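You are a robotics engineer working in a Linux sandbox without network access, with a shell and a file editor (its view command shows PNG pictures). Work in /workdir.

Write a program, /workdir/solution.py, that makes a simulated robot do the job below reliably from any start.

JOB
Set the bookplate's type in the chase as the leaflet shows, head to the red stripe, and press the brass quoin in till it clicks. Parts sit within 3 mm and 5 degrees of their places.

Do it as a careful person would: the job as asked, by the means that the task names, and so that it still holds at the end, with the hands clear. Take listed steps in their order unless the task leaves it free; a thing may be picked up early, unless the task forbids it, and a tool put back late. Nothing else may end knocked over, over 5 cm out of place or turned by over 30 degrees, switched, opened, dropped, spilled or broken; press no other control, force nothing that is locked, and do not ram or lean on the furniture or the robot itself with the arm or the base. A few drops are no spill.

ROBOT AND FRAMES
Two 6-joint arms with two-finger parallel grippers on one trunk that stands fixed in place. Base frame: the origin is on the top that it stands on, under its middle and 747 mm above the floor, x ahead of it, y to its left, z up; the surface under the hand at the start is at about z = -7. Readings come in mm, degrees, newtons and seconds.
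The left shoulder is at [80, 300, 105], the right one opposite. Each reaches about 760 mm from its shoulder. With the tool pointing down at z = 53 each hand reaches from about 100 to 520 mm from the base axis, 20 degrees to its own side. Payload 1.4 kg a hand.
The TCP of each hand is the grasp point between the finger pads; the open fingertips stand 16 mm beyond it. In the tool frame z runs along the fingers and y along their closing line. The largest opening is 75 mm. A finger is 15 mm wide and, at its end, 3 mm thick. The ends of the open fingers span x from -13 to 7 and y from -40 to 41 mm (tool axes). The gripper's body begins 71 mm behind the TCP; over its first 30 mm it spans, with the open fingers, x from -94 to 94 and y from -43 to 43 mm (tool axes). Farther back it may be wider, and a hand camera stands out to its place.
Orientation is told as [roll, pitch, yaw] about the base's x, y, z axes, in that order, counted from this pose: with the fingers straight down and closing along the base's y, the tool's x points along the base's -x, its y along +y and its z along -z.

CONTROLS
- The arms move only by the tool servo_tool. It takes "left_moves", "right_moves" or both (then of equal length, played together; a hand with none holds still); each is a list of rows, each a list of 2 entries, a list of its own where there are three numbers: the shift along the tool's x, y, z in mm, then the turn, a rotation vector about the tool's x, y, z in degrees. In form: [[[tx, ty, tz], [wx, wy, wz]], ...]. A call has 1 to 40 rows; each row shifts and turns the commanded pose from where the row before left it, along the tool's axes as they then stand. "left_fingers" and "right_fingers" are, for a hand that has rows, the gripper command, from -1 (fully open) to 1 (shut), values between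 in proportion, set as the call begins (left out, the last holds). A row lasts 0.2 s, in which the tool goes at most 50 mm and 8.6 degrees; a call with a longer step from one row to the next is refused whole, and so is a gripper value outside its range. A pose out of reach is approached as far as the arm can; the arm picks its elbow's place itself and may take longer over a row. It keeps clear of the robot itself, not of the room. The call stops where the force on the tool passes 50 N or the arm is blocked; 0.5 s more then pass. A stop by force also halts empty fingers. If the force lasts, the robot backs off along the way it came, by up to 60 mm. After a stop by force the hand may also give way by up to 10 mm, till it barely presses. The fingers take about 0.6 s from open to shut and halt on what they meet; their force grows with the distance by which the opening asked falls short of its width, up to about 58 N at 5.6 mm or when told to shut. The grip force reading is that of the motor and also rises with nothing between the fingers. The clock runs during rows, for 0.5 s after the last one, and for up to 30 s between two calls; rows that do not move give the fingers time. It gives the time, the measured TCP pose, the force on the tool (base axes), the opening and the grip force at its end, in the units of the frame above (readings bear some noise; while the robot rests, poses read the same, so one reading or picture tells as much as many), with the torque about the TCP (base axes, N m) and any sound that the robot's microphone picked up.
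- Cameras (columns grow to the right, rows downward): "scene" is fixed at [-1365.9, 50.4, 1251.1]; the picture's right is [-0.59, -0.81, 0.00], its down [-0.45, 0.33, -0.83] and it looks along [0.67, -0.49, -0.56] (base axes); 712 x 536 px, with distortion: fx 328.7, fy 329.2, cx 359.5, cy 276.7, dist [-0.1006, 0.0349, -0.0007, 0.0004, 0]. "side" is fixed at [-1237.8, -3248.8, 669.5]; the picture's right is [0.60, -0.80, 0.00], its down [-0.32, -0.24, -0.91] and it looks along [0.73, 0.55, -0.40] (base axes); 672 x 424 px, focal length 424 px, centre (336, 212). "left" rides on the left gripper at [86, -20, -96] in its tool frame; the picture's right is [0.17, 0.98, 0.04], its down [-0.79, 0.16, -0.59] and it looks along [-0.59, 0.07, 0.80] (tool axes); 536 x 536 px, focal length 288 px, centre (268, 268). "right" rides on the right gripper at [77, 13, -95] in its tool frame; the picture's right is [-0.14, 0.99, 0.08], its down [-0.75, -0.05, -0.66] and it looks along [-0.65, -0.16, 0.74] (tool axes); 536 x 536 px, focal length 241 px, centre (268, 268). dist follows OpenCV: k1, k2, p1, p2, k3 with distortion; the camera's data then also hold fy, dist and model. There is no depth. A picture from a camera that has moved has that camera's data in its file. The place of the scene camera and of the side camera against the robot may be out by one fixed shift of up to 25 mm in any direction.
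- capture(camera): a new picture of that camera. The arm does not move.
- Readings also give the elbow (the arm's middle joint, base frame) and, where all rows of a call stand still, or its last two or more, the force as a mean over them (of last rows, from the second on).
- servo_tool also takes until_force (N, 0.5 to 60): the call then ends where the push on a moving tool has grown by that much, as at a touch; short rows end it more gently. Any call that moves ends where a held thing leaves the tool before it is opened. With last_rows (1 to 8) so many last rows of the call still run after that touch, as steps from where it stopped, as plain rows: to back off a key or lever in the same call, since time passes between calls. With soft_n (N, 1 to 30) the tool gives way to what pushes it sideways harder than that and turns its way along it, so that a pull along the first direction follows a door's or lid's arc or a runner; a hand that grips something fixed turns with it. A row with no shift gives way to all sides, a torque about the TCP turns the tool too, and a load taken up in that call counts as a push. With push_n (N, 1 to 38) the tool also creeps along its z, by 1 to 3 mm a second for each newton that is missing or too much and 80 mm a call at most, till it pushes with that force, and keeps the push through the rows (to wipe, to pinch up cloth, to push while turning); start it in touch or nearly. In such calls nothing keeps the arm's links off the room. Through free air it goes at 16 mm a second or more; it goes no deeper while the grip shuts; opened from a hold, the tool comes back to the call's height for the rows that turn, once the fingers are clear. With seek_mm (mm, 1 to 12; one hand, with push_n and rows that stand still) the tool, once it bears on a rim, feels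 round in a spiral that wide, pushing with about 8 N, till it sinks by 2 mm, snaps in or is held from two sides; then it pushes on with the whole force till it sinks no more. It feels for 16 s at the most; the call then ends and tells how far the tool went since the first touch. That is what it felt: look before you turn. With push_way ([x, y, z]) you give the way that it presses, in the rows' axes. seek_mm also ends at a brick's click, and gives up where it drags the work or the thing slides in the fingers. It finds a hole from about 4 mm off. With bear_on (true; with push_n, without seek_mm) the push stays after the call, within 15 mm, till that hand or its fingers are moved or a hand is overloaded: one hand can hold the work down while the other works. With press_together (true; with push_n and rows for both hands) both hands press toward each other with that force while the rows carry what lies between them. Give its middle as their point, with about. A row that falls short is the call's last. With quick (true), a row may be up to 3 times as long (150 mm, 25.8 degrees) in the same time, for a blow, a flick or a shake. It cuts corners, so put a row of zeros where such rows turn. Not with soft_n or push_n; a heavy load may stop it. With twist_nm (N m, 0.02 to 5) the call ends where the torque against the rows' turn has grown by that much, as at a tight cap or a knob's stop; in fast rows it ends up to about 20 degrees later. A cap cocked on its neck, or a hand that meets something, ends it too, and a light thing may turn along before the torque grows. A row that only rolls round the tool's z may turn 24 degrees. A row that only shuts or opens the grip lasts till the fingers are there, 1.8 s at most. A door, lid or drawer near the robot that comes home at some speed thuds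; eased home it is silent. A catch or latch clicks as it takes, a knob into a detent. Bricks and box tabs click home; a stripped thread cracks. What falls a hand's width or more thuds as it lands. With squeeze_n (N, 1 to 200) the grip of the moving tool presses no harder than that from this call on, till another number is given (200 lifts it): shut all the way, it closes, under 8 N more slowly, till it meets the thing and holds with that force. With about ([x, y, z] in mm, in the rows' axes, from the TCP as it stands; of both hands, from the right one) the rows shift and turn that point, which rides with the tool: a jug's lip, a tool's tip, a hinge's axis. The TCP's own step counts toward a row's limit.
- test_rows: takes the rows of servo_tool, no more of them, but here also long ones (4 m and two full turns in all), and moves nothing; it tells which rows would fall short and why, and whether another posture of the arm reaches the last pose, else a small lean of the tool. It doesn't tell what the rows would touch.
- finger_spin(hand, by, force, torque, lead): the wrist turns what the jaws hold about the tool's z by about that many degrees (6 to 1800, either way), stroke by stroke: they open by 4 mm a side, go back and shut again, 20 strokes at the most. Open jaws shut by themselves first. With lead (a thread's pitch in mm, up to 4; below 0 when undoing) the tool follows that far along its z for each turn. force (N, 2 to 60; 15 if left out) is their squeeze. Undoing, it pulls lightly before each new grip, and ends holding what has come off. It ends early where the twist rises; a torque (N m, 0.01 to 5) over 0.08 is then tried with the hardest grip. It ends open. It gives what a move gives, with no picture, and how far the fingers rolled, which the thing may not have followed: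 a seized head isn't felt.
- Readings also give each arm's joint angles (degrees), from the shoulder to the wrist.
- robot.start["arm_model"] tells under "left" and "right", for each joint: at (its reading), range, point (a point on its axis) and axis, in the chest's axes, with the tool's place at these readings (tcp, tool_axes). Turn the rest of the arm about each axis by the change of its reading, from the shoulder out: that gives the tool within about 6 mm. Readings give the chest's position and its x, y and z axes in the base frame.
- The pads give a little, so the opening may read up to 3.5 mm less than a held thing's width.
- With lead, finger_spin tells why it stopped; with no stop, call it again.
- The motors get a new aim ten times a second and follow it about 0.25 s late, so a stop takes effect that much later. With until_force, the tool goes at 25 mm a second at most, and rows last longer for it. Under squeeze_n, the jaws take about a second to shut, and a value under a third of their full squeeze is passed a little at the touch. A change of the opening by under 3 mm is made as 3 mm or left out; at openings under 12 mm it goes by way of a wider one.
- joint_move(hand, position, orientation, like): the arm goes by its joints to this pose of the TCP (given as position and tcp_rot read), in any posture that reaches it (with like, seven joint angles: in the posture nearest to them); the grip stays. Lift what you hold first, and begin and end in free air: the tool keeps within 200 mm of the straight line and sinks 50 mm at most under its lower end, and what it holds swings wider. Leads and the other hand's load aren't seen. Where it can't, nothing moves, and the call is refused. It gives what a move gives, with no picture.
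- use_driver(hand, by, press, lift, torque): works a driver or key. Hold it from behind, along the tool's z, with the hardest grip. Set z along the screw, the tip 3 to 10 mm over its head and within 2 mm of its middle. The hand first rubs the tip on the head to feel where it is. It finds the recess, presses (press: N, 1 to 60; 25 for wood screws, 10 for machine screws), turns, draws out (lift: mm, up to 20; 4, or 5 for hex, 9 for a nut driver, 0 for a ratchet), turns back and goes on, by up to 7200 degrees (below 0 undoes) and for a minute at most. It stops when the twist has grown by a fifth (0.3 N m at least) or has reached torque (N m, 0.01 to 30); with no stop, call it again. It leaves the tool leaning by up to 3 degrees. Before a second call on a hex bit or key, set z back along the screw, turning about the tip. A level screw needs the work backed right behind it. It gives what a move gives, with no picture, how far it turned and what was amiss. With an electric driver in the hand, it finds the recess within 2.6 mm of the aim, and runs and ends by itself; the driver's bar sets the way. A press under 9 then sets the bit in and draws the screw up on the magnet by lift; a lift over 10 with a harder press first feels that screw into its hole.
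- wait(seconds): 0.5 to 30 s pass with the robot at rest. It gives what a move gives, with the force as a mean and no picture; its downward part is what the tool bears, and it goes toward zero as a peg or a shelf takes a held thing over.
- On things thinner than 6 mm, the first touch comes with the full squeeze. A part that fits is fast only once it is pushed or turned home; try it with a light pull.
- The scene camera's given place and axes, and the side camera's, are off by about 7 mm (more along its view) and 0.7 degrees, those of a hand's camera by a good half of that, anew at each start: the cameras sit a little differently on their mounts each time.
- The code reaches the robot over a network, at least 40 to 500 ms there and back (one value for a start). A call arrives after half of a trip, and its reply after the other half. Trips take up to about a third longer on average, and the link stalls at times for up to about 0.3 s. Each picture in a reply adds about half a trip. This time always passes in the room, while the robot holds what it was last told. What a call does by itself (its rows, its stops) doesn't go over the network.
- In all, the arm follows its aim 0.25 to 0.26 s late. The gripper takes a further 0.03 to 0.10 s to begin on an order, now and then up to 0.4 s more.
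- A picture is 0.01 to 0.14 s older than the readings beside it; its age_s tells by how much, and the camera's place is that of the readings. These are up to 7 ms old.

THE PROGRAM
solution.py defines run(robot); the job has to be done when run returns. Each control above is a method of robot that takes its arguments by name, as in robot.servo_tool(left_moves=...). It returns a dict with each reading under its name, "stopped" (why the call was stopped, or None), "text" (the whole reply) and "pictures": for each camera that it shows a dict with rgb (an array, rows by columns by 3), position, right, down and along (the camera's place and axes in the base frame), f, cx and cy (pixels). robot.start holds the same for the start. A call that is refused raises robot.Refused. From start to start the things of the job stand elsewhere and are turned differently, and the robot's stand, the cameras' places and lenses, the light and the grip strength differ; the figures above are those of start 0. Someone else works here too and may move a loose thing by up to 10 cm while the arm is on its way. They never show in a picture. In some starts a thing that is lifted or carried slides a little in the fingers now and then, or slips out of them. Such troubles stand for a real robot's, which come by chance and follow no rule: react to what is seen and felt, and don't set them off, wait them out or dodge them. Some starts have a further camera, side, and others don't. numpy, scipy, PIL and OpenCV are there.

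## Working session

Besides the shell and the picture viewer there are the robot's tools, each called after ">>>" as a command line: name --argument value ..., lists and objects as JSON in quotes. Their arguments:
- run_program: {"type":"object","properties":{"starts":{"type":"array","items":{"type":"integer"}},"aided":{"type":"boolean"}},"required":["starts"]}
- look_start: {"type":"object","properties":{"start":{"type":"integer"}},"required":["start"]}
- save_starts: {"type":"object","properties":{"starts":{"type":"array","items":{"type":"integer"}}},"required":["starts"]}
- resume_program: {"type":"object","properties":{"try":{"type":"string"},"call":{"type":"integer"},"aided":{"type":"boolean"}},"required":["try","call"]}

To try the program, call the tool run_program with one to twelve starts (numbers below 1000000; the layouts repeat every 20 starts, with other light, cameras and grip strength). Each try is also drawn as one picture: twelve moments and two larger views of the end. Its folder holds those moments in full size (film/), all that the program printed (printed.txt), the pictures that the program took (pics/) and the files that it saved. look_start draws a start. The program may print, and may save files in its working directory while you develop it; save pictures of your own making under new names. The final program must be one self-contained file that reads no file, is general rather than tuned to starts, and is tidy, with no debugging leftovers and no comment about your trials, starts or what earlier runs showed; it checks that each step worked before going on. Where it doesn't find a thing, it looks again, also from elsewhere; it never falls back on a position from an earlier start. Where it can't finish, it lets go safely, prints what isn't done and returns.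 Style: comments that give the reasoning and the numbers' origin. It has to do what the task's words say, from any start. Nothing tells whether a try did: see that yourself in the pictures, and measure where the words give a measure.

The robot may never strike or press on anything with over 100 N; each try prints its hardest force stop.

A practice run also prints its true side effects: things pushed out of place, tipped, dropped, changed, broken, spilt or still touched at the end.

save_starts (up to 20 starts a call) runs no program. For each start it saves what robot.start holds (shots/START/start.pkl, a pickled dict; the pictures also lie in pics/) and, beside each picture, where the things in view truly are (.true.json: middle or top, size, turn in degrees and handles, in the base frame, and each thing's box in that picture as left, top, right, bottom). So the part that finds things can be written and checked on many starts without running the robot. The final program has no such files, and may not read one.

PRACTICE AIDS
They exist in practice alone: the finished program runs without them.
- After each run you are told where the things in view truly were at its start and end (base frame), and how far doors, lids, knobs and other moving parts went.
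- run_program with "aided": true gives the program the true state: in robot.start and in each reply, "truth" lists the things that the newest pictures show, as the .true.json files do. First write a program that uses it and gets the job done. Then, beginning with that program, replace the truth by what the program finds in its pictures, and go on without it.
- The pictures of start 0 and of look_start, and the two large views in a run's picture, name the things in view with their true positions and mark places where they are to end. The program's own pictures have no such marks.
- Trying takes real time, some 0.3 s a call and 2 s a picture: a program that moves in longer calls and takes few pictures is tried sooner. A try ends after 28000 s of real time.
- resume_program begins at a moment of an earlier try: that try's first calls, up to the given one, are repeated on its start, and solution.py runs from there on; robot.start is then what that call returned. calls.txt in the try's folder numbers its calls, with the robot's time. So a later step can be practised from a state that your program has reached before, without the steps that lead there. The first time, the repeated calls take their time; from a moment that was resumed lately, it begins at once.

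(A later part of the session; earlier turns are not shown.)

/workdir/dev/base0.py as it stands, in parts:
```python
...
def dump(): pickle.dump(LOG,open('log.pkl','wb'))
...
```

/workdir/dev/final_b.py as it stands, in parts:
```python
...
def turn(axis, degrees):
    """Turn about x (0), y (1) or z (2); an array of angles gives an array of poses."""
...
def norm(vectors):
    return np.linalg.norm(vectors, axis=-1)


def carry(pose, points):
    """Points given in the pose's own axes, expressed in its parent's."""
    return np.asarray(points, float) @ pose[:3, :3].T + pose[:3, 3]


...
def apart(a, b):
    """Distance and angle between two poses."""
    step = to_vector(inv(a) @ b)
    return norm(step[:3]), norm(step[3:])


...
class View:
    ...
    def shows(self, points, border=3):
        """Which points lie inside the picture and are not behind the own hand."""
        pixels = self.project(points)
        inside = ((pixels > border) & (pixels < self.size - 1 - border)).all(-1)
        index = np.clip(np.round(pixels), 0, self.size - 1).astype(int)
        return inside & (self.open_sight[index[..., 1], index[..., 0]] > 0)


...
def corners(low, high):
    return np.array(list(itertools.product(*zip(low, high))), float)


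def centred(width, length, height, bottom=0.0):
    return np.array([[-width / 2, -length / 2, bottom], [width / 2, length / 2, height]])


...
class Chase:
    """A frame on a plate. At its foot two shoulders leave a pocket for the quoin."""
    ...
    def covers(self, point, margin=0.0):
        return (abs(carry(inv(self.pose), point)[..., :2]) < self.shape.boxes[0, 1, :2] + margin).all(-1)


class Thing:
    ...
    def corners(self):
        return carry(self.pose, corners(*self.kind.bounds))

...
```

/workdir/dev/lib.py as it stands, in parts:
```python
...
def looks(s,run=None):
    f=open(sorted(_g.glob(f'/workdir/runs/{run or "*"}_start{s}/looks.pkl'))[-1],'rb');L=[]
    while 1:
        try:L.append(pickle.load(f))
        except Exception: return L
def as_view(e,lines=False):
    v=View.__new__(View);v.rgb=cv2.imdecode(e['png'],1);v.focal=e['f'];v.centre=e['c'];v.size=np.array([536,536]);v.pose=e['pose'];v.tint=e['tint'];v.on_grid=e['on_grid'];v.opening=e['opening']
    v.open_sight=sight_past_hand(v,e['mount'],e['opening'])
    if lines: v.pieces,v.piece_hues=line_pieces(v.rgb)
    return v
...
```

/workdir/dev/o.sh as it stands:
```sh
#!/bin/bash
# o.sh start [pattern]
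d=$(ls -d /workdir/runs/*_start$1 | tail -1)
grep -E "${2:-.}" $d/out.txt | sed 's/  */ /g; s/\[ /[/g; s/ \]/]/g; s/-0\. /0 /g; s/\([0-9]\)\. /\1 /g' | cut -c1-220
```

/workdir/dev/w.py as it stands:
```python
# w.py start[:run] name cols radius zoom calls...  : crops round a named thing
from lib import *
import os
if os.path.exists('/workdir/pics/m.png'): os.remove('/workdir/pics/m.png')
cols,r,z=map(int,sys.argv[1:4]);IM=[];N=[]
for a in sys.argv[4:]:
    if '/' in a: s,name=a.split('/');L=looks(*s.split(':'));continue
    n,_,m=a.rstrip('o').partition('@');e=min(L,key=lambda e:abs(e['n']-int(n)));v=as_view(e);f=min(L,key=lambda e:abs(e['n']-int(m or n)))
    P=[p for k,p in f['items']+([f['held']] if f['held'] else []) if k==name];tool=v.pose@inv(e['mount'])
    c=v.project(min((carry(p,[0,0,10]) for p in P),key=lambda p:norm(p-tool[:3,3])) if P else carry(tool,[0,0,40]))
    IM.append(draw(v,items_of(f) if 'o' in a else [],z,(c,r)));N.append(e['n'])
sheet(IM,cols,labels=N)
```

```bash
cd /workdir && bash dev/o.sh 4011 " S |Trouble|stock"; echo; for s in 4002 4003 4008 4009 4010 4011 4012 4013 4014 4018 4019 4021; do echo "== $s"; bash dev/o.sh $s "lead S"; done; ls runs | tail -30; cat runs/035_start4011/printed.txt
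```

```text
 34 64 stock 1.06 I:0.80 R:0.79 quoin:0.73[0 1 -0.] missing [] lumps 4
 36 94 Trouble Trouble('the star is not where it was') ['advance', 'bring_on', 'see_loose']
 41 105 stock 1.06 I:0.80 R:0.79 quoin:0.73[0 1 -0.] missing [] lumps 4
204 370 plan S left 1.08 take 0.67 goal 0 0 16.0
207 382 see S True [-0.3 0.2 0 0 0 -179.8] 0.75
207 382 lead S 0.9
214 401 lead S -0.3
214 401 plan S left 1.28 take 1.02 goal 0 0 16.0
217 412 see S True [-0.3 0.1 0 0 0 179.8] 0.83
217 412 lead S 9.6
222 418 took S 0.62 [-0.5 -0.7 -0.1 0.1 0.1 0.1] -0.75
234 440 cling S 0.26 0.75 7.25
236 442 forme S -0.7 -8.0 -0 (0.8)
238 451 Trouble Trouble('the I is not where it was') ['advance', 'bring_on', 'see_loose']
245 468 forme star -1.0 -0.3 0 (0.0) X -1.1 -0.3 -0 (0.0) E -0.9 -0.2 0 (0.0) star -0.6 0.2 0 (0.0) reglet -0.5 -0.1 0 (0.0) S -0.7 -8.0 -0 (0.0)
245 468 stock 1.06 I:0.80 R:0.79 quoin:0.73[0 1 -0.] missing [] lumps 4
286 536 forme S -1.1 -7.4 0 (0.8) I -0.8 -8.5 0 (0.7)
332 614 forme S -1.1 -7.5 0 (0.8) I -1.2 -8.4 0 (0.7) R -1.0 -7.5 -0 (0.8)
356 651 forme S -1.3 -7.7 0 (0.7) I -1.1 -8.6 -0 (0.6) R -1.0 -7.8 0 (0.7) B -0.7 -8.4 -0 (0.6)
358 658 Trouble Trouble('the I is not where it was') ['advance', 'bring_on', 'see_loose']
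365 674 forme star -1.0 -0.3 0 (0.0) X -1.1 -0.3 -0 (0.0) E -0.9 -0.2 0 (0.0) star -0.6 0.2 0 (0.0) reglet -0.5 -0.1 0 (0.0) S -1.3 -7.7 0 (0.0) I -1.1 -8.6 -0 (0.0) R -1.0 -7.8 0 (0.0) B -0.7 -8.4 -0 (0.0)
365 674 stock 1.06 quoin:0.73[0 1 -0.] I:0.77 missing [] lumps 4
405 748 forme S -1.3 -7.6 -0 (0.9) I -1.4 -8.5 0 (0.7) R -1.3 -7.8 -0 (0.8) B -1.3 -8.4 -0 (0.8) I -1.0 -7.8 -0 (0.8)
443 808 forme S -1.3 -7.6 -0 (0.0) I -1.2 -8.6 0 (0.9) R -1.1 -7.7 0 (0.7) B -1.2 -8.2 0 (0.8) I -1.1 -7.4 -1 (0.7) L -0.9 -7.3 -0 (0.8)
484 871 forme S -1.2 -0.8 0 (0.8) I -1.3 -0.7 -0 (0.6) R -1.2 -0.5 -0 (0.7) B -1.3 -0.5 -1 (0.7) I -0.9 -0.4 -0 (0.5) L 0.0 -0.0 -0 (0.0) bar -0.9 -5.8 0 (1.0)
495 886 forme S -1.2 -0.4 -1 (0.6) I -1.3 -0.3 0 (0.6) R -1.2 -0.3 0 (0.6) B -1.3 -0.3 0 (0.6) I -0.9 -0.2 0 (0.5) L -1.0 -0.1 0 (0.6) bar -0.7 -0.1 -0 (0.8)
555 978 forme star -0.6 -0.0 0 (0.7) X -0.5 -0.1 0 (0.6) E -1.0 -0.4 1 (0.6) star -0.7 -0.2 0 (0.8) reglet -0.9 -1.1 0 (0.8) S -1.2 -0.5 -0 (0.7) I -1.3 -0.4 0 (0.6) R -1.1 -0.3 0 (0.6) B -0.6 -0.1 0 (0.7) I -0.4 -0.1 -0

== 4002
197 324 lead S 2.3
201 332 lead S 9.4
203 338 lead S 25.1
222 375 lead S 29.0
== 4003
232 423 lead S 6.2
== 4008
225 366 lead S 1.8
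232 385 lead S 7.1
250 432 lead S 1.3
257 449 lead S 7.4
264 463 lead S 19.8
282 487 lead S 22.0
== 4009
170 317 lead S 2.7
176 333 lead S 10.0
178 337 lead S 24.7
== 4010
216 395 lead S -2.5
222 411 lead S 10.5
224 415 lead S 22.9
243 447 lead S 26.8
== 4011
207 382 lead S 0.9
214 401 lead S -0.3
217 412 lead S 9.6
== 4012
199 340 lead S 4.9
218 371 lead S 6.6
== 4013
185 283 lead S 5.1
== 4014
255 459 lead S -2.2
261 475 lead S 9.0
263 478 lead S 21.4
== 4018
215 423 lead S 5.6
== 4019
199 356 lead S 2.0
205 374 lead S 13.0
207 377 lead S 25.5
== 4021
233 446 lead S 1.1
239 467 lead S 8.6
241 474 lead S 19.2
258 510 lead S 20.2
031_start3000
031_start3001
031_start3004
031_start3006
031_start3007
031_start3008
031_start3015
031_start3016
031_start3017
031_start3025
031_start3029
031_start3037
032_start217
032_start3000
032_start3001
032_start3008
033_start3001
034_start142
035_start4002
035_start4003
035_start4008
035_start4009
035_start4010
035_start4011
035_start4012
035_start4013
035_start4014
035_start4018
035_start4019
035_start4021
Looking again, because the star is not where it was.
Looking again, because the I is not where it was.
The R clings to a finger and is stripped off.
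The R clings to a finger and is stripped off.
The R clings to a finger and is stripped off.
Looking again, because the I is not where it was.
```

```bash
cd /workdir && cat dev/src/60_parts.py dev/src/70_find.py
```

```text
# ======================================================================================
# The parts. All sizes were measured by fitting these models to pictures of the things,
# and hold for a chase of 188 mm; the whole set scales with the chase.
# A part's axes, and the chase's: x along the line, y to the head, z up from its underside.
# ======================================================================================

BLOCK_LENGTH, BLOCK_HEIGHT, INK_HEIGHT = 34.2, 21.55, 23.5
# Each block's width and the outline of its mirrored letter (ink to the right of the way;
# holes after a bar). F and P are not in the bookplate; they are known so as to be left alone.
BLOCKS = {
    "star": (37.5, "0,17.1 2.2,5.2 8.7,8.7 5.2,2.2 17.2,0 5.2,-2.2 8.7,-8.7 2.2,-5.2 0,-17.1 -2.2,-5.2 "
                   "-8.7,-8.7 -5.2,-2.2 -17.2,0 -5.2,2.2 -8.7,8.7 -2.2,5.2"),
    "E": (24.1, "-10.5,15 10.4,15 10.3,8.4 8.1,8.4 8.1,-8.4 10.3,-8.4 10.4,-15 -10.4,-15 -10.4,-2.2 -5.6,-2.2 "
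                "-5.1,-8.5 0.5,-8.6 0.5,-3.1 -3.5,-3.1 -3.5,3.6 0.5,3.6 0.5,8.6 -5.1,8.5 -5.6,3.1 -10.5,3.1"),
    "X": (27.1, "-10.9,15 -2.6,15 -2.6,8.7 -3.6,8.6 -1.9,4.1 0.6,8.6 -0.3,8.5 -0.4,15 11.4,15 11.3,8.4 9.5,8.4 "
                "4.9,1.1 10.1,-8.5 11.8,-8.4 11.9,-15 2.8,-15 2.9,-8.7 4.7,-8.6 2.1,-3.2 -1.1,-8.7 0.6,-8.8 "
                "0.7,-15 -12,-15 -11.8,-8.5 -10.1,-8.4 -4.7,0.3 -9,8.4 -10.8,8.4"),
    "L": (22.6, "-3.1,15 9.6,15 9.4,8.5 7.5,8.5 7.5,-8.4 9.4,-8.4 9.6,-15 -9.6,-15 -9.6,-1.5 -5.1,-1.5 "
                "-4.5,-8.5 0,-8.5 0,8.5 -3,8.5"),
    "I": (14.1, "-5.5,15 5.5,15 5.4,8.4 3.4,8.4 3.4,-8.4 5.4,-8.4 5.5,-15 -5.5,-15 -5.4,-8.4 -3.4,-8.4 "
                "-3.4,8.4 -5.4,8.4"),
    "B": (25.6, "11.2,15 11,8.4 8.9,8.4 8.9,-8.5 11,-8.5 11.2,-15 -3.1,-15 -7.7,-13.9 -10.5,-10.7 -11.2,-6 "
                "-10.3,-2.1 -8.2,0.5 -10.1,3 -10.9,7 -10,11.2 -7.3,14 -3,15 "
                "| -1.7,8.6 -3.1,6.9 -3.1,4.8 -1.7,3.1 1.5,3 1.5,8.6 "
                "| -1.9,-2.5 -3.6,-4.3 -3.5,-6.8 -1.9,-8.6 1.5,-8.7 1.5,-2.4"),
    "R": (28.6, "12.7,15 12.6,8.5 10.3,8.5 10.3,-8.5 12.7,-8.5 12.8,-15 0.4,-15 0.5,-8.4 2.4,-8.4 2.4,-3 "
                "-0.5,-3.1 -1.6,-4.9 -1.9,-11 -3.3,-13.9 -6,-15 -12.8,-15 -12.7,-8.5 -10.1,-8.5 -9.6,-3.2 "
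                "-7.8,0 -10.1,2.8 -11,7 -9.9,11.4 -6.9,14.1 -3.1,15 "
                "| -1,8.6 -2.6,6.9 -2.7,4.5 -1.2,2.6 2.4,2.4 2.4,8.7"),
    "S": (21.2, "-8.5,14.4 -5.1,14.3 -4.6,12.4 -1.5,14.4 2,15.1 5.9,13.8 8.2,10.8 9.2,6.5 8.8,1.9 6.9,-1.8 "
                "3.4,-3.7 -1.1,-5.2 -2.4,-7.3 -1.1,-9.6 2.1,-9 4.6,-5 8.9,-4.7 8.9,-14.4 5.5,-14.4 4.9,-12.4 "
                "1.9,-14.4 -1.6,-15.1 -5.7,-14 -8.3,-10.8 -9.1,-6 -8.5,-1.2 -6.5,2.2 -2.8,4 1.2,5.5 2.4,7.5 "
                "1.2,9.5 -1.7,9 -4,5.4 -8.5,5"),
    "F": (20.0, "-8.3,15 8.3,15 8.3,8.3 6.4,8.3 6.4,-8.5 8.3,-8.5 8.3,-15 -2.8,-15 -2.8,-8.5 0.4,-8.5 0.4,-3.2 "
                "-2.6,-3.2 -2.6,3.5 0.4,3.5 0.4,8.4 -4.3,8.4 -4.3,2.4 -8.3,2.4"),
    "P": (30.0, "13.4,15 13.4,8.3 10.6,8.3 10.6,-8.5 13.4,-8.5 13.4,-15 -3.6,-15 -3.6,-8.5 1.5,-8.5 1.5,-4.2 "
                "-4.5,-3.8 -9.8,-1.8 -12.5,1.5 -13.3,5.7 -12.3,10 -9.3,13.3 -4,15 "
                "| -2,8.3 -4,6.5 -4,4.2 -2,2.4 1.6,2.1 1.6,8.5"),
}
# The forme as the leaflet shows it from above, stripe at the top, in the order of its steps.
FORME = [["star", "X", "E", "star"], ["reglet"], ["S", "I", "R", "B", "I", "L"], ["bar"], ["quoin"]]


def corners(low, high):
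    return np.array(list(itertools.product(*zip(low, high))), float)


def centred(width, length, height, bottom=0.0):
    return np.array([[-width / 2, -length / 2, bottom], [width / 2, length / 2, height]])


class Kind:
    """A sort of part at this start's size: its edges with and without the letter, its bounds, and the
    box that it is held by."""

    def __init__(self, name, body, scale, ink=()):
        shape = copy.deepcopy(body)
        top = (shape.pieces[:, 0, 2] > BLOCK_HEIGHT - 0.1) & bool(ink)
        shape.pieces[top, 4, :2] = shape.pieces[top, 2:4, :2].sum(1)  # a block's top is lighter than what is round it
        for outline in ink:
            for a, b in zip(outline, np.roll(outline, -1, axis=0)):
                # The letter's flanks are dark too, so on the near side its outline lies at their foot.
                inward = np.array([b[1] - a[1], a[0] - b[0], 0]) / norm(b - a)
                for height, facing in ((BLOCK_HEIGHT, -inward), (INK_HEIGHT, inward + [0, 0, 0.2])):
                    shape.line([*a, height], [*b, height], (facing, facing), inward, step=3)
        self.name, self.body, self.shape = name, body.scaled(scale), shape.scaled(scale)
        self.bounds = np.array([self.shape.pieces[:, 0].min(0), self.shape.pieces[:, 0].max(0)])
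        self.size = self.bounds[1] - self.bounds[0]
        self.handle = self.shape.boxes[-1]
        self.ink = [outline * scale for outline in ink]
        self.either_way = name in ("star", "I", "reglet", "bar", "quoin")  # the same after a half turn

    def seated(self, pose):
        """Turned as in this pose, but centred over the origin and resting on z = 0."""
        points = carry(pose, corners(*self.bounds))
        return shift(*-points.mean(0)[:2], -points[:, 2].min()) @ pose

    def rests(self):
        """The ways in which it can lie, upright first; the others are half turns of these."""
        return [self.seated(pose) for pose in (np.eye(4), turn(0, 90), turn(1, 90))[:3 if self.ink else 2]]

    def stands(self):
        """The ways in which it can be put down, upright first. The hand can turn a part far only about the
        fingers' closing line, so one that lies on the wrong face is righted by way of a third."""
        turns = [(0, 0), (0, 90), (0, -90), (1, 90), (1, -90)][:3 if self.name == "quoin" else 5]
        return [self.seated(turn(*way)) for way in turns]

    def half_turns(self, pose):
        """This pose, and those with the same outline in which the letter or the tab points another way."""
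        middle = shift(*self.body.boxes[0].mean(0))
        axes = (0, 1, 2) if self.ink else (1,) if self.name == "quoin" else ()
        poses = [pose] + [pose @ middle @ turn(axis, 180) @ inv(middle) for axis in axes]
        lowest = [carry(way, corners(*self.bounds))[:, 2].min() for way in poses]
        return [shift(z=lowest[0] - low) @ way for way, low in zip(poses, lowest)]

    @functools.cache
    def face(self, step):
        """Points over a block's top and a rim round it, and how light they should look."""
        half = np.ceil((self.size[:2] / 2 + 1.5) / step).astype(int)
        x, y = np.meshgrid(*((np.arange(-n, n) + 0.5) * step for n in half))
        fine = np.full((8 * len(x), 8 * len(x.T)), 0.3, np.float32)
        for outlines, level in (([corners(*self.bounds)[[0, 2, 6, 4], :2]], 1), (self.ink, 0)):
            cv2.fillPoly(fine, [np.int32((outline / step + half) * 8) for outline in outlines], level)
        picture = cv2.resize(cv2.GaussianBlur(fine, (0, 0), 4), x.shape[::-1], interpolation=cv2.INTER_AREA)
        return np.dstack([x, y, 0 * x + self.size[2] - 1]), picture  # halfway up the letter


def make_block(name, scale):
    width, text = BLOCKS[name]
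    ink = [np.array([point.split(",") for point in outline.split()], float) for outline in text.split("|")]
    return Kind(name, Shape().box(*centred(width, BLOCK_LENGTH, BLOCK_HEIGHT), step=3), scale, ink)


def make_kinds(scale):
    kinds = {name: make_block(name, scale) for name in BLOCKS}
    for name, thickness in (("reglet", 9.0), ("bar", 17.1)):
        kinds[name] = Kind(name, Shape().box(*centred(126.2, thickness, 20.1)), scale)
    # The quoin's body tapers over its lowest 5 mm; on it stands a tab to hold it by.
    quoin, profile = Shape(), np.array([[-6.1, 0], [-8.1, 5], [-8.1, 20.1], [8.1, 20.1], [8.1, 5], [6.1, 0]])
    sides = np.roll(profile, -1, axis=0) - profile
    normals = np.c_[np.zeros(6), -sides[:, 1], sides[:, 0]] / norm(sides)[:, None]
    for i, (point, side) in enumerate(zip(profile, sides)):
        if i not in (1, 4):
            quoin.line([-35.1, *point], [35.1, *point], normals[[i - 1, i]])
        for end in (-1, 1):
            quoin.line([35.1 * end, *point], [35.1 * end, *point + side], (normals[i], (end, 0, 0)), step=3)
    quoin.solid(*centred(70.2, 16.2, 20.1, bottom=4)).box(*centred(28, 7.8, 34.2, bottom=20.1), step=3)
    kinds["quoin"] = Kind("quoin", quoin, scale)
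    return kinds


class Chase:
    """A frame on a plate. At its foot two shoulders leave a pocket for the quoin."""

    def __init__(self, pose=np.eye(4), scale=1.0):
        self.pose, self.scale = pose, scale
        floor, rim, wall, head, shoulder, pocket = 11.15, 23.05, 64.1, 56.15, -44.0, 36.25
        self.floor, self.rim, self.head = scale * floor, scale * rim, scale * head
        shape = Shape().box(*centred(187.6, 171.7, floor), step=6).box(*centred(171.3, 155.4, rim, floor), step=6)
        shape.boxes = shape.boxes[:1]
        right = np.array([[pocket, -head], [pocket, shoulder], [wall, shoulder], [wall, head]])
        inside = np.r_[right, right[::-1] * [-1, 1]]
        for a, b in zip(inside, np.roll(inside, -1, axis=0)):
            inward = np.r_[a[1] - b[1], b[0] - a[0], 0] / norm(b - a)
            shape.line([*a, rim], [*b, rim], ((0, 0, 1), inward), step=5)
            shape.line([*a, floor], [*b, floor], (inward, inward), step=6)
        self.stripe = np.array([[-30.3, 60.85, rim], [30.3, 60.85, rim], [30.3, 73.4, rim], [-30.3, 73.4, rim]])
        for a, b in zip(self.stripe, np.roll(self.stripe, -1, axis=0)):
            shape.line(a, b)
        for sign, solid in itertools.product((-1, 1), ([[0, head, 0], [85.6, 77.7, rim]],
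                                                       [[0, -head, 0], [85.6, -77.7, rim]],
                                                       [[wall, -head, 0], [85.6, head, rim]],
                                                       [[pocket, -head, 0], [wall, shoulder, rim]])):
            shape.solid(*np.sort(np.multiply(solid, [sign, 1, 1]), axis=0))
        self.shape, self.stripe = shape.scaled(scale), self.stripe * scale
        self.type_top = (floor + INK_HEIGHT) * scale

    def covers(self, point, margin=0.0):
        return (abs(carry(inv(self.pose), point)[..., :2]) < self.shape.boxes[0, 1, :2] + margin).all(-1)


class Thing:
    """A part as last seen, and how well the picture matched it."""

    def __init__(self, kind, pose, score):
        self.kind, self.pose, self.score = kind, pose, score
        self.lead = 0.0  # by how much the near views have, in sum, matched this pose better than its half turn

    @property
    def shape(self):
        return self.kind.shape

    @property
    def middle(self):
        return carry(self.pose, self.kind.bounds.mean(0))

    @property
    def corners(self):
        return carry(self.pose, corners(*self.kind.bounds))

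    def distance_to(self, points):
        local = carry(inv(self.pose), points)
        return norm(local - np.clip(local, *self.kind.bounds))


# ======================================================================================
# Finding things in pictures
# ======================================================================================

BENCH = np.array([[-60.0, -580.0], [720.0, 660.0]])  # the corners of what the arms can reach


def around(point, radius):
    return np.asarray(point)[:2] + [[-radius], [radius]]


def level_grid(area, step, height):
    x, y = np.mgrid[area[0, 0]:area[1, 0]:step, area[0, 1]:area[1, 1]:step]
    return np.dstack([x, y, 0 * x + height])


def best_views(views, points, count):
    """The views that show the points best: most of them, large, and from above."""
    def worth(view):
        return view.shows(points).mean() ** 4 * view.eye[2] / norm(view.eye - points.mean(0)) ** 3

    return sorted((view for view in views if view.shows(points).mean() > 0.3), key=worth)[:-count - 1:-1]


def fit_lying(views, shape, guess, others=(), reach=4.0):
    """Fit something that lies on a level surface: it can only slide and turn about the upright."""
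    upright = abs(guess[2, :3]) > 0.7
    return fit_edges(views, shape, guess, np.r_[3.0 * ~upright, 4.0 * upright, 0], reach, others)


def refit_lying(views, shape, guess, mm, degrees, others=()):
    """As fit_lying, from a guess that may be out by so much."""
    upright = abs(guess[2, :3]) > 0.7
    guess = search_edges(views, shape, guess, np.r_[mm * ~upright, degrees * upright], others)
    return fit_lying(views, shape, guess, others, reach=3)


def outline_candidates(views, shape, rest, area, floor, count, allowed=lambda point: True):
    """Poses at which the top edges of a shape, lying as `rest`, match the views' edges best.
    All views are laid onto the level of that top, where only edges of that height agree."""
    middles, halves = carry(rest, shape.pieces[:, 0]), shape.pieces[:, 1] @ rest[:3, :3].T
    top = middles[:, 2] > middles[:, 2].max() - 1.1
    middles, halves, height = middles[top, :2] @ [1, 1j], halves[top, :2] @ [1, 1j], middles[top, 2].mean()
    step = 2.0 if np.ptp(area, axis=0).max() > 400 else 1.0
    points = level_grid(area, step, floor + height)
    edges, weights = np.zeros(points.shape[:2]), 1e-6
    for view in views if step > 1 else best_views(views, points[::8, ::8].reshape(-1, 3), 5):
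        weight = cv2.erode(view.shows(points).astype(np.float32), np.ones((5, 5))) * sharpness(view, points)
        field = edge_field(sample(view.rgb, view.project(points)), 0.7, 0.06)
        edges, weights = edges + weight * (field @ np.complex64([1, -1j])), weights + weight
    size = [fft.next_fast_len(n) for n in points.shape[:2]]
    spectrum = fft.fft2(ndimage.gaussian_filter(np.complex64(edges / weights), 0.6), size)
    dots = (middles[:, None] + halves[:, None] * [-0.67, 0, 0.67]).ravel() / step
    twice = np.repeat(halves**2 / abs(halves), 3)
    best, best_yaw = np.zeros(size), np.zeros(size)
    for yaw in np.arange(0, 360, 3 if abs(middles).max() > 40 else 6):
        spin, pattern = np.exp(1j * np.radians(yaw)), np.zeros(size, np.complex64)
        at = np.round(dots * spin)
        np.add.at(pattern, (at.real.astype(int), at.imag.astype(int)), twice * spin**2)
        match = fft.ifft2(spectrum * fft.fft2(pattern).conj()).real
        best_yaw[match > best] = yaw
        best = np.maximum(best, match)
    peaks = np.argwhere((best == ndimage.maximum_filter(best, int(16 / step))) & (best > 0))
    spots = area[0] + step * peaks[np.argsort(-best[tuple(peaks.T)])]
    spots = itertools.islice((spot for spot in spots if allowed(np.r_[spot, floor + 8])), count)
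    return [flat(*spot, floor, best_yaw[tuple(np.int32((spot - area[0]) / step + 0.5))]) @ rest for spot in spots]


def hue_at(views, points):
    """The hue of these points against the mat's, as the best views of them have it."""
    found = [hue(sample(view.rgb, view.project(points)[None]))[0][view.shows(points)] - view.tint
             for view in best_views(views, points, 3)]
    return np.concatenate(found).mean(0) if found else np.zeros(2)


def find_chase(views, area=BENCH, scales=(0.94, 1.0, 1.06)):
    found = []
    for scale in scales:
        model = Chase(scale=scale)
        guesses = outline_candidates(views, model.shape, np.eye(4), area, 0.0, 2)
        for guess in guesses + [guess @ turn(2, 180) for guess in guesses]:
            shown = best_views(views, carry(guess, model.shape.pieces[:, 0]), 6)
            fit = fit_edges(shown, model.shape, guess, [3, 3, 0, 0, 0, 3, 0.03], reach=6)
            chase = Chase(fit.pose, scale * fit.size)
            if hue_at(views, carry(chase.pose, (chase.stripe + chase.stripe.mean(0)) / 2))[0] > 0.2:
                found.append((fit.score, chase))
    score, chase = max(found, key=lambda pair: pair[0], default=(0, None))
    if score < 0.45:
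        raise Trouble("the chase was not found")
    return chase


def face_match(view, kind, pose, others=()):
    """How like its letter a block's face looks (a correlation; 0 if it is hidden or turned away)."""
    points, expected = kind.face(round(np.clip(0.9 * norm(view.eye - pose[:3, 3]) / view.focal, 0.5, 1.5), 1))
    # Only an upright block's face is sure to be lighter than what is round it.
    seen = (abs(points[..., :2]) < kind.size[:2] / 2 - 1).all(2) | (pose[2, 2] > 0.9)
    points = carry(pose, points)
    seen &= view.shows(points)
    for shape, place in others:
        seen &= ~hidden_by(shape.boxes, place, points.reshape(-1, 3), view.eye).reshape(seen.shape)
    if seen.mean() < 0.4 or (view.eye - points[0, 0]) @ pose[:3, 2] < 0.2 * norm(view.eye - points[0, 0]):
        return 0.0
    found, expected = sample(view.yellow, view.project(points))[seen], expected[seen]
    faint = 0.05 * found.mean() + 1  # a pattern as faint as the mat's ruling does not count
    return float(np.cov(found, expected)[0, 1] / (np.hypot(found.std(), faint) * expected.std() + 1e-6))


def read_block(view, kinds, spot, radius, floor=0.0, others=()):
    """The upright block near a spot, as the kind and pose that match best."""
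    step = round(np.clip(norm(view.eye - spot) / view.focal, 0.8, 1.3), 1)
    half = int((radius + 22) / step)
    x, y = np.meshgrid(*[(np.arange(-half, half) + 0.5) * step] * 2)
    patch = np.dstack([x, y, 0 * x + kinds[0].size[2] - 1])
    image = cv2.GaussianBlur(view.yellow, (0, 0), 0.5)
    guesses = []
    for yaw in range(0, 360, 8):
        frame = flat(*spot[:2], floor, yaw)
        picture = sample(image, view.project(carry(frame, patch)))
        for kind in kinds:
            match = cv2.matchTemplate(picture, kind.face(step)[1], cv2.TM_CCOEFF_NORMED)
            offsets = (np.dstack(np.indices(match.shape)[::-1]) - np.array(match.shape[::-1]) // 2) * step
            peak = np.unravel_index(np.where(norm(offsets) <= radius, match, -1).argmax(), match.shape)
            guesses.append(Thing(kind, frame @ shift(*offsets[peak]), match[peak]))
    tried = []
    for guess in sorted(guesses, key=lambda thing: -thing.score):
        if len(tried) < 5 and not any(t.kind is guess.kind and apart(t.pose, guess.pose)[1] < 20 for t in tried):
            pose = fit_lying([view], guess.shape, guess.pose, others, reach=3).pose
            tried.append(Thing(guess.kind, pose, face_match(view, guess.kind, pose, others)))
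    return max(tried, key=lambda thing: thing.score)


def contrast(view):
    """How much the brightness changes round each pixel: a letter stands out even on the wooden bench."""
    return cv2.morphologyEx(np.log(np.float32(view.rgb[..., 1]) + 20), cv2.MORPH_GRADIENT, np.ones((5, 5)))


def patches(views, area, feature, known):
    """The middles of the patches of about a block's size in which a feature stands out, the clearest
    first. The `known` things (shape, pose) are blotted out."""
    def blotted(view):
        image = feature(view)
        for shape, pose in known:
            points = carry(pose, shape.pieces[:, 0])
            if view.shows(points).any():
                hull = cv2.convexHull(np.int32(view.project(points)))
                cv2.polylines(cv2.fillConvexPoly(image, hull, 0), [hull], True, 0, 7)
        return image

    points = level_grid(area, 3.0, 15.0)
    level = np.float32(from_above(views, points, blotted) + 0 * points[..., 0])
    # Whatever goes on for 90 mm in some direction is the ground, not a block.
    rods = [cv2.line(np.zeros((31, 31), np.uint8), *np.int32(15.5 + np.outer([15, -15], way[:2, 0])), 1)
            for way in turn(2, np.arange(0, 180, 10))]
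    level -= np.max([cv2.morphologyEx(level, cv2.MORPH_OPEN, rod) for rod in rods], axis=0)
    level = cv2.GaussianBlur(level, (0, 0), 3.5)
    peaks = (level == ndimage.maximum_filter(level, 7)) & (level > 0.06)
    return points[peaks][np.argsort(-level[peaks])]


def best_way(views, kind, guess, others):
    """A lying part, fitted by its body's edges from a guess and from that guess's half turns.
    Where a block's face is in view, its letter has to bear the pose out."""
    found = []
    for pose in kind.half_turns(guess):
        fit = fit_lying(views, kind.body, pose, others)
        faces = [match - 0.4 for view in views if kind.ink and (match := face_match(view, kind, fit.pose, others))]
        score = fit.score * fit.count / (fit.count + 15) + 0.3 * np.mean(faces or 0)
        found.append(Thing(kind, fit.pose, score + 0.02 * (pose is guess)))
        if fit.score < 0.3 and kind.ink:
            break
    return max(found, key=lambda thing: thing.score)


def find_level(views, kind, area, floor, others, allowed):
    """Likely poses of a part that lies flat on a level, any way up."""
    count = int(np.clip(np.ptp(area, axis=0).max() / 40, 2, 25))
    return [best_way(best_views(views, carry(guess, corners(*kind.bounds)), 4), kind, guess, others)
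            for rest in kind.rests() for guess in outline_candidates(views, kind.body, rest, area, floor, count, allowed)]


def find_leaning(views, kind, area, floor, others, allowed):
    """Likely poses of a part that leans on something. To any one view it still looks much as if it lay flat,
    so such outlines are tilted and slid along the line of sight at random, ever less, till all views agree."""
    random, middle, found = np.random.default_rng(0), kind.bounds.mean(0), []
    tilts = np.minimum(0.35, 16 / np.sqrt((kind.size**2).sum() - kind.size**2))  # radians: 8 mm at a corner
    rounds = [(share, [cv2.GaussianBlur(view.edges, (0, 0), 2.8 * share) for view in views])
              for share in (1, 0.6, 0.35, 0.2)]
    for view, rest in itertools.product(views, kind.rests()):
        for guess in outline_candidates([view], kind.body, rest, area, floor, 5, allowed):
            poses = guess[None]
            for share, fields in rounds:
                poses = random.choice(poses, 400) @ shift(*middle)
                slide, sideways, turns = share * random.normal(size=(3, len(poses), 3))
                poses[:, :3, 3] += 14 * slide[:, :1] * (view.eye - poses[:, :3, 3]) / view.eye[2] + 2 * sideways
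                poses[:, :3, :3] = poses[:, :3, :3] @ Rotation.from_rotvec(tilts * turns).as_matrix()
                poses = poses @ shift(*-middle)
                match = edge_match(views, fields, kind.body.pieces[::2], poses)
                poses = poses[np.argsort(-match)[:8]]
            if allowed(carry(poses[0], middle)) and carry(poses[0], corners(*kind.bounds))[:, 2].min() > -5:
                found.append(Thing(kind, poses[0], match.max()))
    fits = [fit_edges(views, kind.body, thing.pose, [2] * 3 + [4] * 3 + [0], 3, others)
            for thing in sorted(found, key=lambda thing: thing.score)[-10:]]
    return [best_way(views, kind, fit.pose, others) for fit in fits]
```

```bash
cd /workdir/dev && python3 - <<'E'
from lib import *
L=looks(4011)
print([e['n'] for e in L if 200<e['n']<240])
E
python3 w.py 4 60 3 4011/S 207 210 212 214 217 219 222 225
```

```text
[204, 207, 209, 211, 214, 217, 219, 222, 225, 227, 231, 236, 238]
```

View /workdir/pics/m.png

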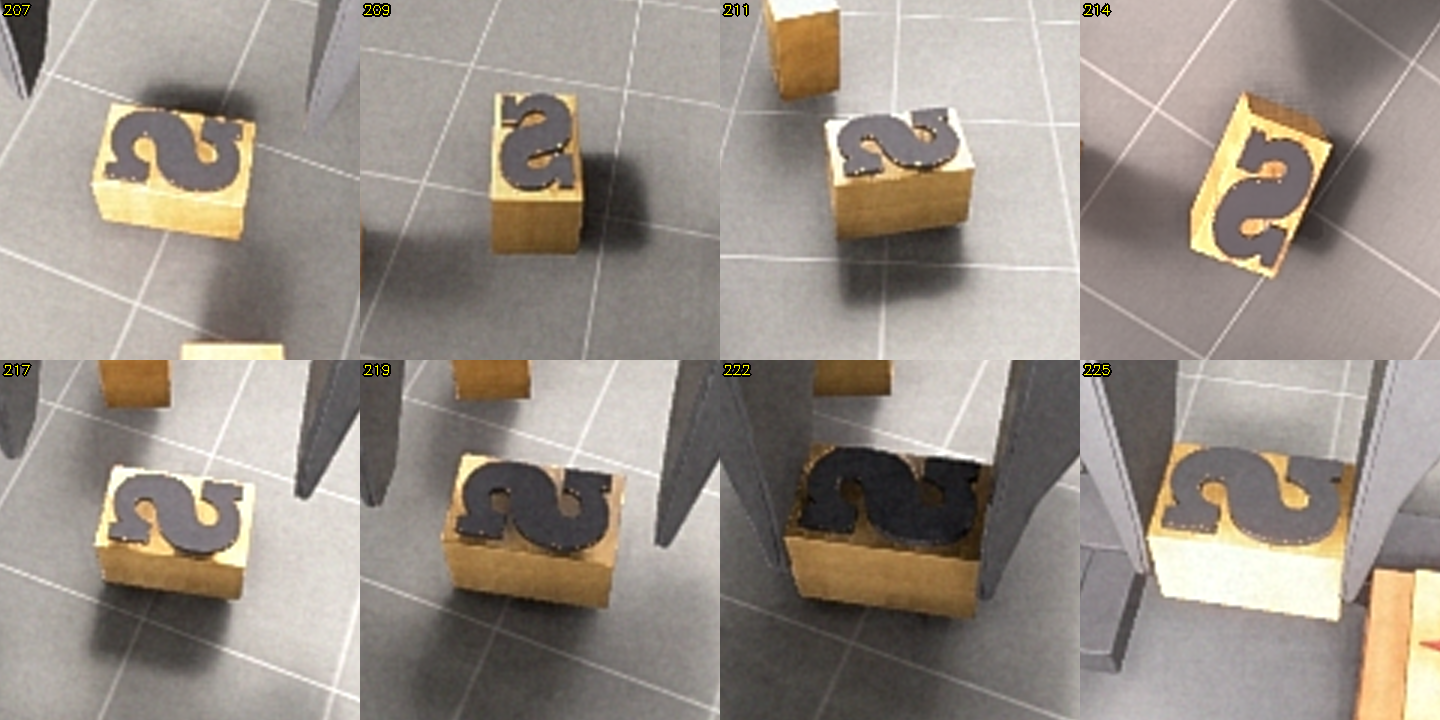

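```bash
cd /workdir && cat dev/src/30_edges.py; sed -n 1,75p dev/src/20_view.py
```

```text
# ======================================================================================
# Wire models and how they are fitted to a picture's edges
# ======================================================================================

class Shape:
    """Edges cut into short pieces, with the solid boxes that can hide them.

    A row of `pieces` holds five vectors: middle, half length, the normals of the two faces
    that meet there (seen if one of them is), and the way to the darker side (zero: unknown).
    """

    def __init__(self):
        self.pieces = np.zeros((0, 5, 3))
        self.boxes = np.zeros((0, 2, 3))

    def line(self, a, b, faces=((0, 0, 1), (0, 0, 1)), dark=(0, 0, 0), step=4.0):
        a, b = np.array(a, float), np.array(b, float)
        count = max(1, round(norm(b - a) / step))
        rows = np.zeros((count, 5, 3))
        rows[:, 0] = a + np.outer((np.arange(count) + 0.5) / count, b - a)
        rows[:, 1:] = (b - a) / count / 2, *faces, dark
        self.pieces = np.concatenate([self.pieces, rows])
        return self

    def solid(self, low, high):
        self.boxes = np.concatenate([self.boxes, [[low, high]]])
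        return self

    def box(self, low, high, step=4.0):
        ends, unit = np.array([low, high], float), np.eye(3)
        for along, (m, n) in itertools.product(range(3), itertools.product((0, 1), repeat=2)):
            i, j = (along + 1) % 3, (along + 2) % 3
            edge = ends.copy()
            edge[:, i], edge[:, j] = ends[m, i], ends[n, j]
            self.line(*edge, faces=(unit[i] * (2 * m - 1), unit[j] * (2 * n - 1)), step=step)
        return self.solid(low, high)

    def scaled(self, factor):
        other = Shape()
        other.pieces, other.boxes = self.pieces.copy(), self.boxes * factor
        other.pieces[:, :2] *= factor
        return other


def hidden_by(boxes, pose, points, eye):
    """Which points the boxes (in `pose`) hide from the eye. The boxes are shrunk by 0.2 mm
    so that they do not hide their own edges."""
    back = inv(pose)
    start = carry(back, points)[:, None]
    way = carry(back, eye) - start + 1e-9
    one, other = (boxes[:, 0] + 0.2 - start) / way, (boxes[:, 1] - 0.2 - start) / way
    enters, leaves = np.minimum(one, other).max(2), np.maximum(one, other).min(2)
    return ((enters < leaves) & (leaves > 0) & (enters < 1)).any(1)


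def visible_pieces(view, shape, pose, others=()):
    """The shape's pieces that this view shows; `others` are (shape, pose) that may hide them."""
    sight = carry(inv(pose), view.eye) - shape.pieces[:, 0]
    facing = np.einsum("nfk,nk->nf", shape.pieces[:, 2:4], sight) / norm(sight)[:, None]
    pieces = shape.pieces[facing.max(1) > 0.08]
    points = carry(pose, pieces[:, 0])
    seen = view.shows(points)
    for solid, place in ((shape, pose), *others):
        seen &= ~hidden_by(solid.boxes, place, points, view.eye)
    return pieces[seen]


def edge_candidates(view, pieces, pose, reach):
    """Across each piece, the four clearest edges within `reach` pixels.
    Gives the pieces' pixels, their normals, the edges' offsets and their clearness (0 to 1)."""
    middle = view.project(carry(pose, pieces[:, 0]))
    half = view.project(carry(pose, pieces[:, 0] + pieces[:, 1])) - middle
    normal = half[:, ::-1] * [1, -1] / np.maximum(norm(half), 1e-6)[:, None]
    across, along = np.arange(-reach - 2, reach + 2.1, 0.5), np.linspace(-0.8, 0.8, 5)
    spots = (middle[:, None, None] + along[:, None, None] * half[:, None, None]
             + across[:, None] * normal[:, None, None])
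    profile = sample(view.rgb, spots.reshape(len(pieces), -1, 2)).reshape(len(pieces), 5, -1, 3).mean(1)
    slope = 2 * ndimage.gaussian_filter1d(profile, 1.3, axis=1, order=1, mode="nearest")
    steepness = norm(slope) / np.sqrt(3)
    darker = np.sign(((view.project(carry(pose, pieces[:, 0] + pieces[:, 4])) - middle) * normal).sum(1))
    contrast = steepness / (profile.mean(2) + 25)
    # A slope of 1.5 % a pixel stands clear of the grain. Sharpening leaves weaker false
    # edges two pixels beside a strong one; the second factor takes those down.
    clear = contrast**2 / (contrast**2 + 0.015**2)
    clear *= (steepness / (ndimage.maximum_filter1d(steepness, 11, axis=1) + 1e-6)) ** 2
    clear *= slope.sum(2) * darker[:, None] <= 0
    before, here, after = steepness[:, :-2], steepness[:, 1:-1], steepness[:, 2:]
    clear = clear[:, 1:-1] * ((here > before) & (here >= after))
    offset = across[1:-1] + 0.25 * np.clip((after - before) / np.maximum(2 * here - before - after, 1e-6), -1, 1)
    best = np.argsort(-clear, axis=1)[:, :4]
    return middle, normal, np.take_along_axis(offset, best, 1), np.take_along_axis(clear, best, 1)


class Fit:
    """A fitted pose and size factor, the share of the edge pieces that found an edge, and their number."""

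    def __init__(self, pose, size, score, count):
        self.pose, self.size, self.score, self.count = pose, size, score, count


def fit_edges(views, shape, guess, spread, reach=4.0, others=()):
    """Fit a shape's pose to the edges in one or more views.

    `spread` tells how far the guess may be out: shifts and turns in the shape's own axes,
    then the size (0.01 is 1 %). Each piece is drawn to all edges near it, the more the
    nearer, within a window that narrows; so a wrong edge beside the right one does no harm.
    """
    spread = np.maximum(np.asarray(spread, float), 1e-5)
    state, score, count = np.zeros(7), 0.0, 0

    def posed(vector):
        return guess @ from_vector(vector) @ np.diag([1 + vector[6]] * 3 + [1])

    for window in (reach, min(reach, 2.0)):
        pose, found = posed(state), []
        for view in views:
            pieces = visible_pieces(view, shape, pose, others)
            if len(pieces):
                middle, normal, offset, clear = edge_candidates(view, pieces, pose, window)
                slopes = [((view.project(carry(posed(state + 1e-3 * unit), pieces[:, 0])) - middle) * normal).sum(1)
                          for unit in np.eye(7)]
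                found.append((np.transpose(slopes) * 1e3, offset, clear))
        if not found:
            return Fit(guess, 1.0, 0.0, 0)
        slopes, offset, clear = (np.concatenate(column) for column in zip(*found))
        step = np.zeros(7)
        for width in np.geomspace(0.6 * window, 0.45, 12):
            pull = clear * np.exp(-0.5 * ((offset - (slopes @ step)[:, None]) / width) ** 2)
            pull /= (pull.sum(1, keepdims=True) + 0.25) * width**2  # 0.25: the odds that the edge is not there
            step = np.linalg.solve((slopes.T * pull.sum(1)) @ slopes + np.diag(spread**-2.0),
                                   slopes.T @ (pull * offset).sum(1) - state / spread**2)
        state = state + step
        hits = (clear * np.exp(-0.5 * ((offset - (slopes @ step)[:, None]) / 0.7) ** 2)).max(1)
        score, count = hits.mean(), len(hits)
    return Fit(guess @ from_vector(state), 1 + state[6], score, count)


def edge_field(rgb, blur, knee):
    """Edges as vectors of twice their normal's angle, so that light-to-dark and dark-to-light
    add up. Their length levels off at 1 beyond a slope of `knee` (share of the brightness a pixel)."""
    levels = cv2.GaussianBlur(np.log(rgb.astype(np.float32) + 20), (0, 0), blur)
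    gx, gy = cv2.Sobel(levels, -1, 1, 0) / 8, cv2.Sobel(levels, -1, 0, 1) / 8
    xx, yy, xy = (gx * gx).mean(2), (gy * gy).mean(2), (gx * gy).mean(2)
    return np.dstack([xx - yy, 2 * xy]) / np.sqrt((xx + yy + 1e-9) * (xx + yy + knee**2))[..., None]


def search_edges(views, shape, guess, spans, others=()):
    """Of the poses round a guess, the one whose edges match the views best. `spans` tells how far
    to go each way: shifts (in steps of 1 mm) and turns (of 1.5 mm at the shape's ends), in its own axes."""
    shown = [(view, pieces) for view in views if len(pieces := visible_pieces(view, shape, guess, others)) > 5]
    steps = np.repeat([1.0, np.degrees(1.5 / abs(shape.pieces[:, 0]).max())], 3)
    ticks = [np.arange(-n, n + 1) * step for n, step in zip(np.ceil(spans / steps), steps)]
    shifts = np.array(list(itertools.product(*ticks[:3]))) @ guess[:3, :3].T
    best = (0.0, guess)
    for turns in itertools.product(*ticks[3:]):
        pose = guess @ from_vector((0, 0, 0) + turns)
        match = -0.05 * norm(shifts)  # where the edges leave it open, stay near the guess
        for view, pieces in shown:
            points = carry(pose, pieces[:, 0])
            along = view.project(points + pieces[:, 1] @ pose[:3, :3].T) - view.project(points)
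            twice = 2 * np.arctan2(along[:, 0], -along[:, 1])
            found = sample(view.edges, view.project(points + shifts[:, None]))
            match += (found * np.c_[np.cos(twice), np.sin(twice)]).sum((1, 2))
        if match.max() > best[0]:
            best = (match.max(), shift(*shifts[match.argmax()]) @ pose)
    return best[1]


def edge_match(views, fields, pieces, poses):
    """For each of many poses: how well those pieces that face the views run along their edge fields."""
    points, halves, *normals = pieces[:, :4].swapaxes(0, 1)[:, None] @ poses[:, :3, :3].swapaxes(1, 2)
    points += poses[:, None, :3, 3]
    total, count = 0.0, len(pieces) / 2
    for view, field in zip(views, fields):
        seen = view.shows(points) & ((normals * (view.eye - points)).sum(3).max(0) > 0)
        pixels = view.project(points)
        across = (view.project(points + halves) - pixels) @ [1j, -1]
        total += ((sample(field, pixels) @ [1, -1j] * np.exp(2j * np.angle(across))).real * seen).sum(1)
        count += seen.sum(1)
    return total / count


# ======================================================================================
# Pictures, and the cutting mat's grid as a measuring target
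# ======================================================================================

# The grey mat is ruled in 13 by 19 cells over 680 by 960 mm (measured against the arms' travel).
GRID_PITCH = np.array([680 / 13, 960 / 19])
GRID_HEIGHT = 0.6  # things stand this much lower than the ruling seems to lie


class View:
    """One picture. `pose` is the camera's (x right, y down, z along) in the world."""

    def __init__(self, picture):
        self.rgb = np.ascontiguousarray(picture["rgb"], np.uint8)
        self.focal = float(picture["f"])
        self.centre = np.array([picture["cx"], picture["cy"]], float) - 0.5  # counted in pixel middles
        self.size = np.array(self.rgb.shape[1::-1])
        u, _, v = np.linalg.svd(np.c_[picture["right"], picture["down"], picture["along"]])
        self.told_pose = shift(*picture["position"])
        self.told_pose[:3, :3] = u @ v
        self.pose = self.told_pose
        self.open_sight = np.ones(self.rgb.shape[:2], np.uint8)  # 0 where the own hand hides the room
        self.tint = np.zeros(2)  # the hue in which this camera shows the grey mat
        self.pieces, self.piece_hues = line_pieces(self.rgb)
        self.on_grid = False

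    @property
    def eye(self):
        return self.pose[:3, 3]

    def edges(self):
        return edge_field(self.rgb, 1.0, 0.04)

    def yellow(self):
        """High on bare wood and low on both the black and the red ink, even where that gleams."""
        return self.rgb @ np.float32([0, 1, -0.5])

    def project(self, points):
        local = (np.asarray(points, float) - self.eye) @ self.pose[:3, :3]
        return local[..., :2] / np.maximum(local[..., 2:], 1.0) * self.focal + self.centre

    def rays(self, pixels):
        """Directions in the camera's own axes."""
        slope = (np.asarray(pixels, float) - self.centre) / self.focal
        return np.concatenate([slope, np.ones(slope.shape[:-1] + (1,))], -1)

    def shows(self, points, border=3):
        """Which points lie inside the picture and are not behind the own hand."""
        pixels = self.project(points)
        inside = ((pixels > border) & (pixels < self.size - 1 - border)).all(-1)
        index = np.clip(np.round(pixels), 0, self.size - 1).astype(int)
        return inside & (self.open_sight[index[..., 1], index[..., 0]] > 0)


def sample(image, pixels):
    """Image values at an array (rows, columns, 2) of pixel positions."""
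    where = np.clip(pixels, -1e4, 1e4).astype(np.float32)
    return cv2.remap(image, where, None, cv2.INTER_LINEAR, borderMode=cv2.BORDER_REPLICATE)


def hue(rgb):
    """Red against green and green against blue, as logarithms: these hardly change with the light."""
    levels = np.log(np.float32(rgb) + 12)
    return levels[..., :2] - levels[..., 1:]


def ridge_points(rgb):
    """Pixels on thin light lines with the same ground to either side: mask, exact places, normals."""
    grey = cv2.GaussianBlur(np.log(rgb.mean(2, dtype=np.float32) + 20), (0, 0), 1.1)
    first, second = np.float32([[-0.5, 0, 0.5]]), np.float32([[1, -2, 1]])
    gx, gy, xx, yy = (cv2.filter2D(grey, -1, k) for k in (first, first.T, second, second.T))
    xy = cv2.filter2D(gx, -1, first.T)
    a, b = (cv2.GaussianBlur(v, (0, 0), 1.0) for v in (yy - xx, -2 * xy))
```

```bash
cd /workdir && ls runs/*/looks.pkl | wc -l; ls runs/*/looks.pkl | sed 's/runs.//; s/.looks.pkl//' | tr '\n' ' '; ls runs/035_start4011; df -h . | tail -1
```

```text
95
012_start103 012_start112 013_start112 014_start103 014_start112 015_start103 015_start112 016_start103 016_start112 017_start103 017_start112 018_start103 018_start107 019_start101 019_start105 019_start106 019_start115 019_start116 019_start117 020_start100 020_start102 020_start104 020_start107 020_start108 020_start117 021_start109 021_start110 021_start111 021_start113 021_start114 021_start118 022_start102 022_start108 022_start109 022_start110 022_start111 022_start113 022_start114 022_start117 022_start118 022_start119 024_start102 024_start113 024_start114 024_start120 024_start121 024_start122 024_start123 024_start124 024_start125 024_start126 024_start127 024_start128 028_start129 028_start130 028_start131 028_start132 028_start133 028_start134 028_start135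 028_start136 028_start137 028_start138 028_start139 028_start141 029_start142 029_start143 029_start144 029_start145 029_start146 029_start147 029_start148 029_start155 029_start156 029_start160 029_start161 029_start165 032_start217 032_start3000 032_start3001 032_start3008 033_start3001 034_start142 035_start4002 035_start4003 035_start4008 035_start4009 035_start4010 035_start4011 035_start4012 035_start4013 035_start4014 035_start4018 035_start4019 035_start4021 calls.txt
film
film.png
looks.pkl
out.txt
pics
printed.txt
solution.py
/dev/vda        252G   16G   66G  19% /
```

```bash
cd /workdir/dev && cat > s0.py <<'E'
from lib import *
import os
D={}
for f in sorted(_g_ for _g_ in __import__('glob').glob('/workdir/runs/*/looks.pkl')):
    run,s=f.split('/')[-2].split('_start')
    if int(run)<19 or run in('033','034'): continue
    L=looks(s,run)
    for name in 'SX':
        out=[];nxt=None;par=0;ended=False
        for e in L[::-1]:
            P=[(p,0) for n,p in e['items'] if n==name]+([(e['held'][1],1)] if e['held'] and e['held'][0]==name else [])
            if not P: 
                if nxt is not None: break
                continue
            p,h=P[0]
            inch=Chase(e['items'][0][1],e['scale']).covers(p[:3,3]) if not h else False
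            if nxt is None:
                if not inch: break
            q=p@turn(2,180*par)
            if nxt is not None and apart(q,nxt)[0]<12 and apart(q,nxt)[1]>150: par^=1;q=p@turn(2,180*par)
            nxt=q
            d=norm(e['pose'][:3,3]-carry(q,[0,0,23]))
            if d>330: continue
            v=as_view(e)
            c=carry(q,corners(*centred(22,34,23,22)))
            if v.shows(c).mean()<.3 or (v.eye-c[0])@q[:3,2]<.3*d: continue
            out.append(dict(e=e,pose=q,state='held' if h else 'set' if inch else 'loose',d=d))
        D[name,run,s]=out[::-1]
    print(run,s,len(D['S',run,s]),end='; ',flush=True)
pickle.dump(D,open('/tmp/sx.pkl','wb'))
E
time python3 s0.py; ls -la /tmp/sx.pkl
```

```text
019 101 53; 019 105 56; 019 106 53; 019 115 54; 019 116 46; 019 117 39; 020 100 45; 020 102 85; 020 104 43; 020 107 53; 020 108 0; 020 117 41; 021 109 0; 021 110 0; 021 111 0; 021 113 0; 021 114 0; 021 118 0; 022 102 0; 022 108 52; 022 109 50; 022 110 40; 022 111 50; 022 113 3; 022 114 50; 022 117 43; 022 118 44; 022 119 48; 024 102 50; 024 113 50; 024 114 47; 024 120 52; 024 121 60; 024 122 44; 024 123 48; 024 124 44; 024 125 58; 024 126 43; 024 127 58; 024 128 59; 028 129 43; 028 130 52; 028 131 78; 028 132 63; 028 133 47; 028 134 53; 028 135 60; 028 136 58; 028 137 64; 028 138 39; 028 139 43; 028 141 54; 029 142 51; 029 143 54; 029 144 52; 029 145 62; 029 146 49; 029 147 63; 029 148 57; 029 155 60; 029 156 43; 029 160 45; 029 161 78; 029 165 55; 032 217 74; 032 3000 53; 032 3001 56; 032 3008 58; 035 4002 49; 035 4003 51; 035 4008 57; 035 4009 53; 035 4010 48; 035 4011 60; 035 4012 60; 035 4013 46; 035 4014 50; 035 4018 40; 035 4019 56; 035 4021 57; -rw-r--r-- 1 agent agent 1010786559 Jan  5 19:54 /tmp/sx.pklbash: 13892 Killed                     python3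 s0.py

real	2m13.548s
user	2m4.801s
sys	0m4.045s
```

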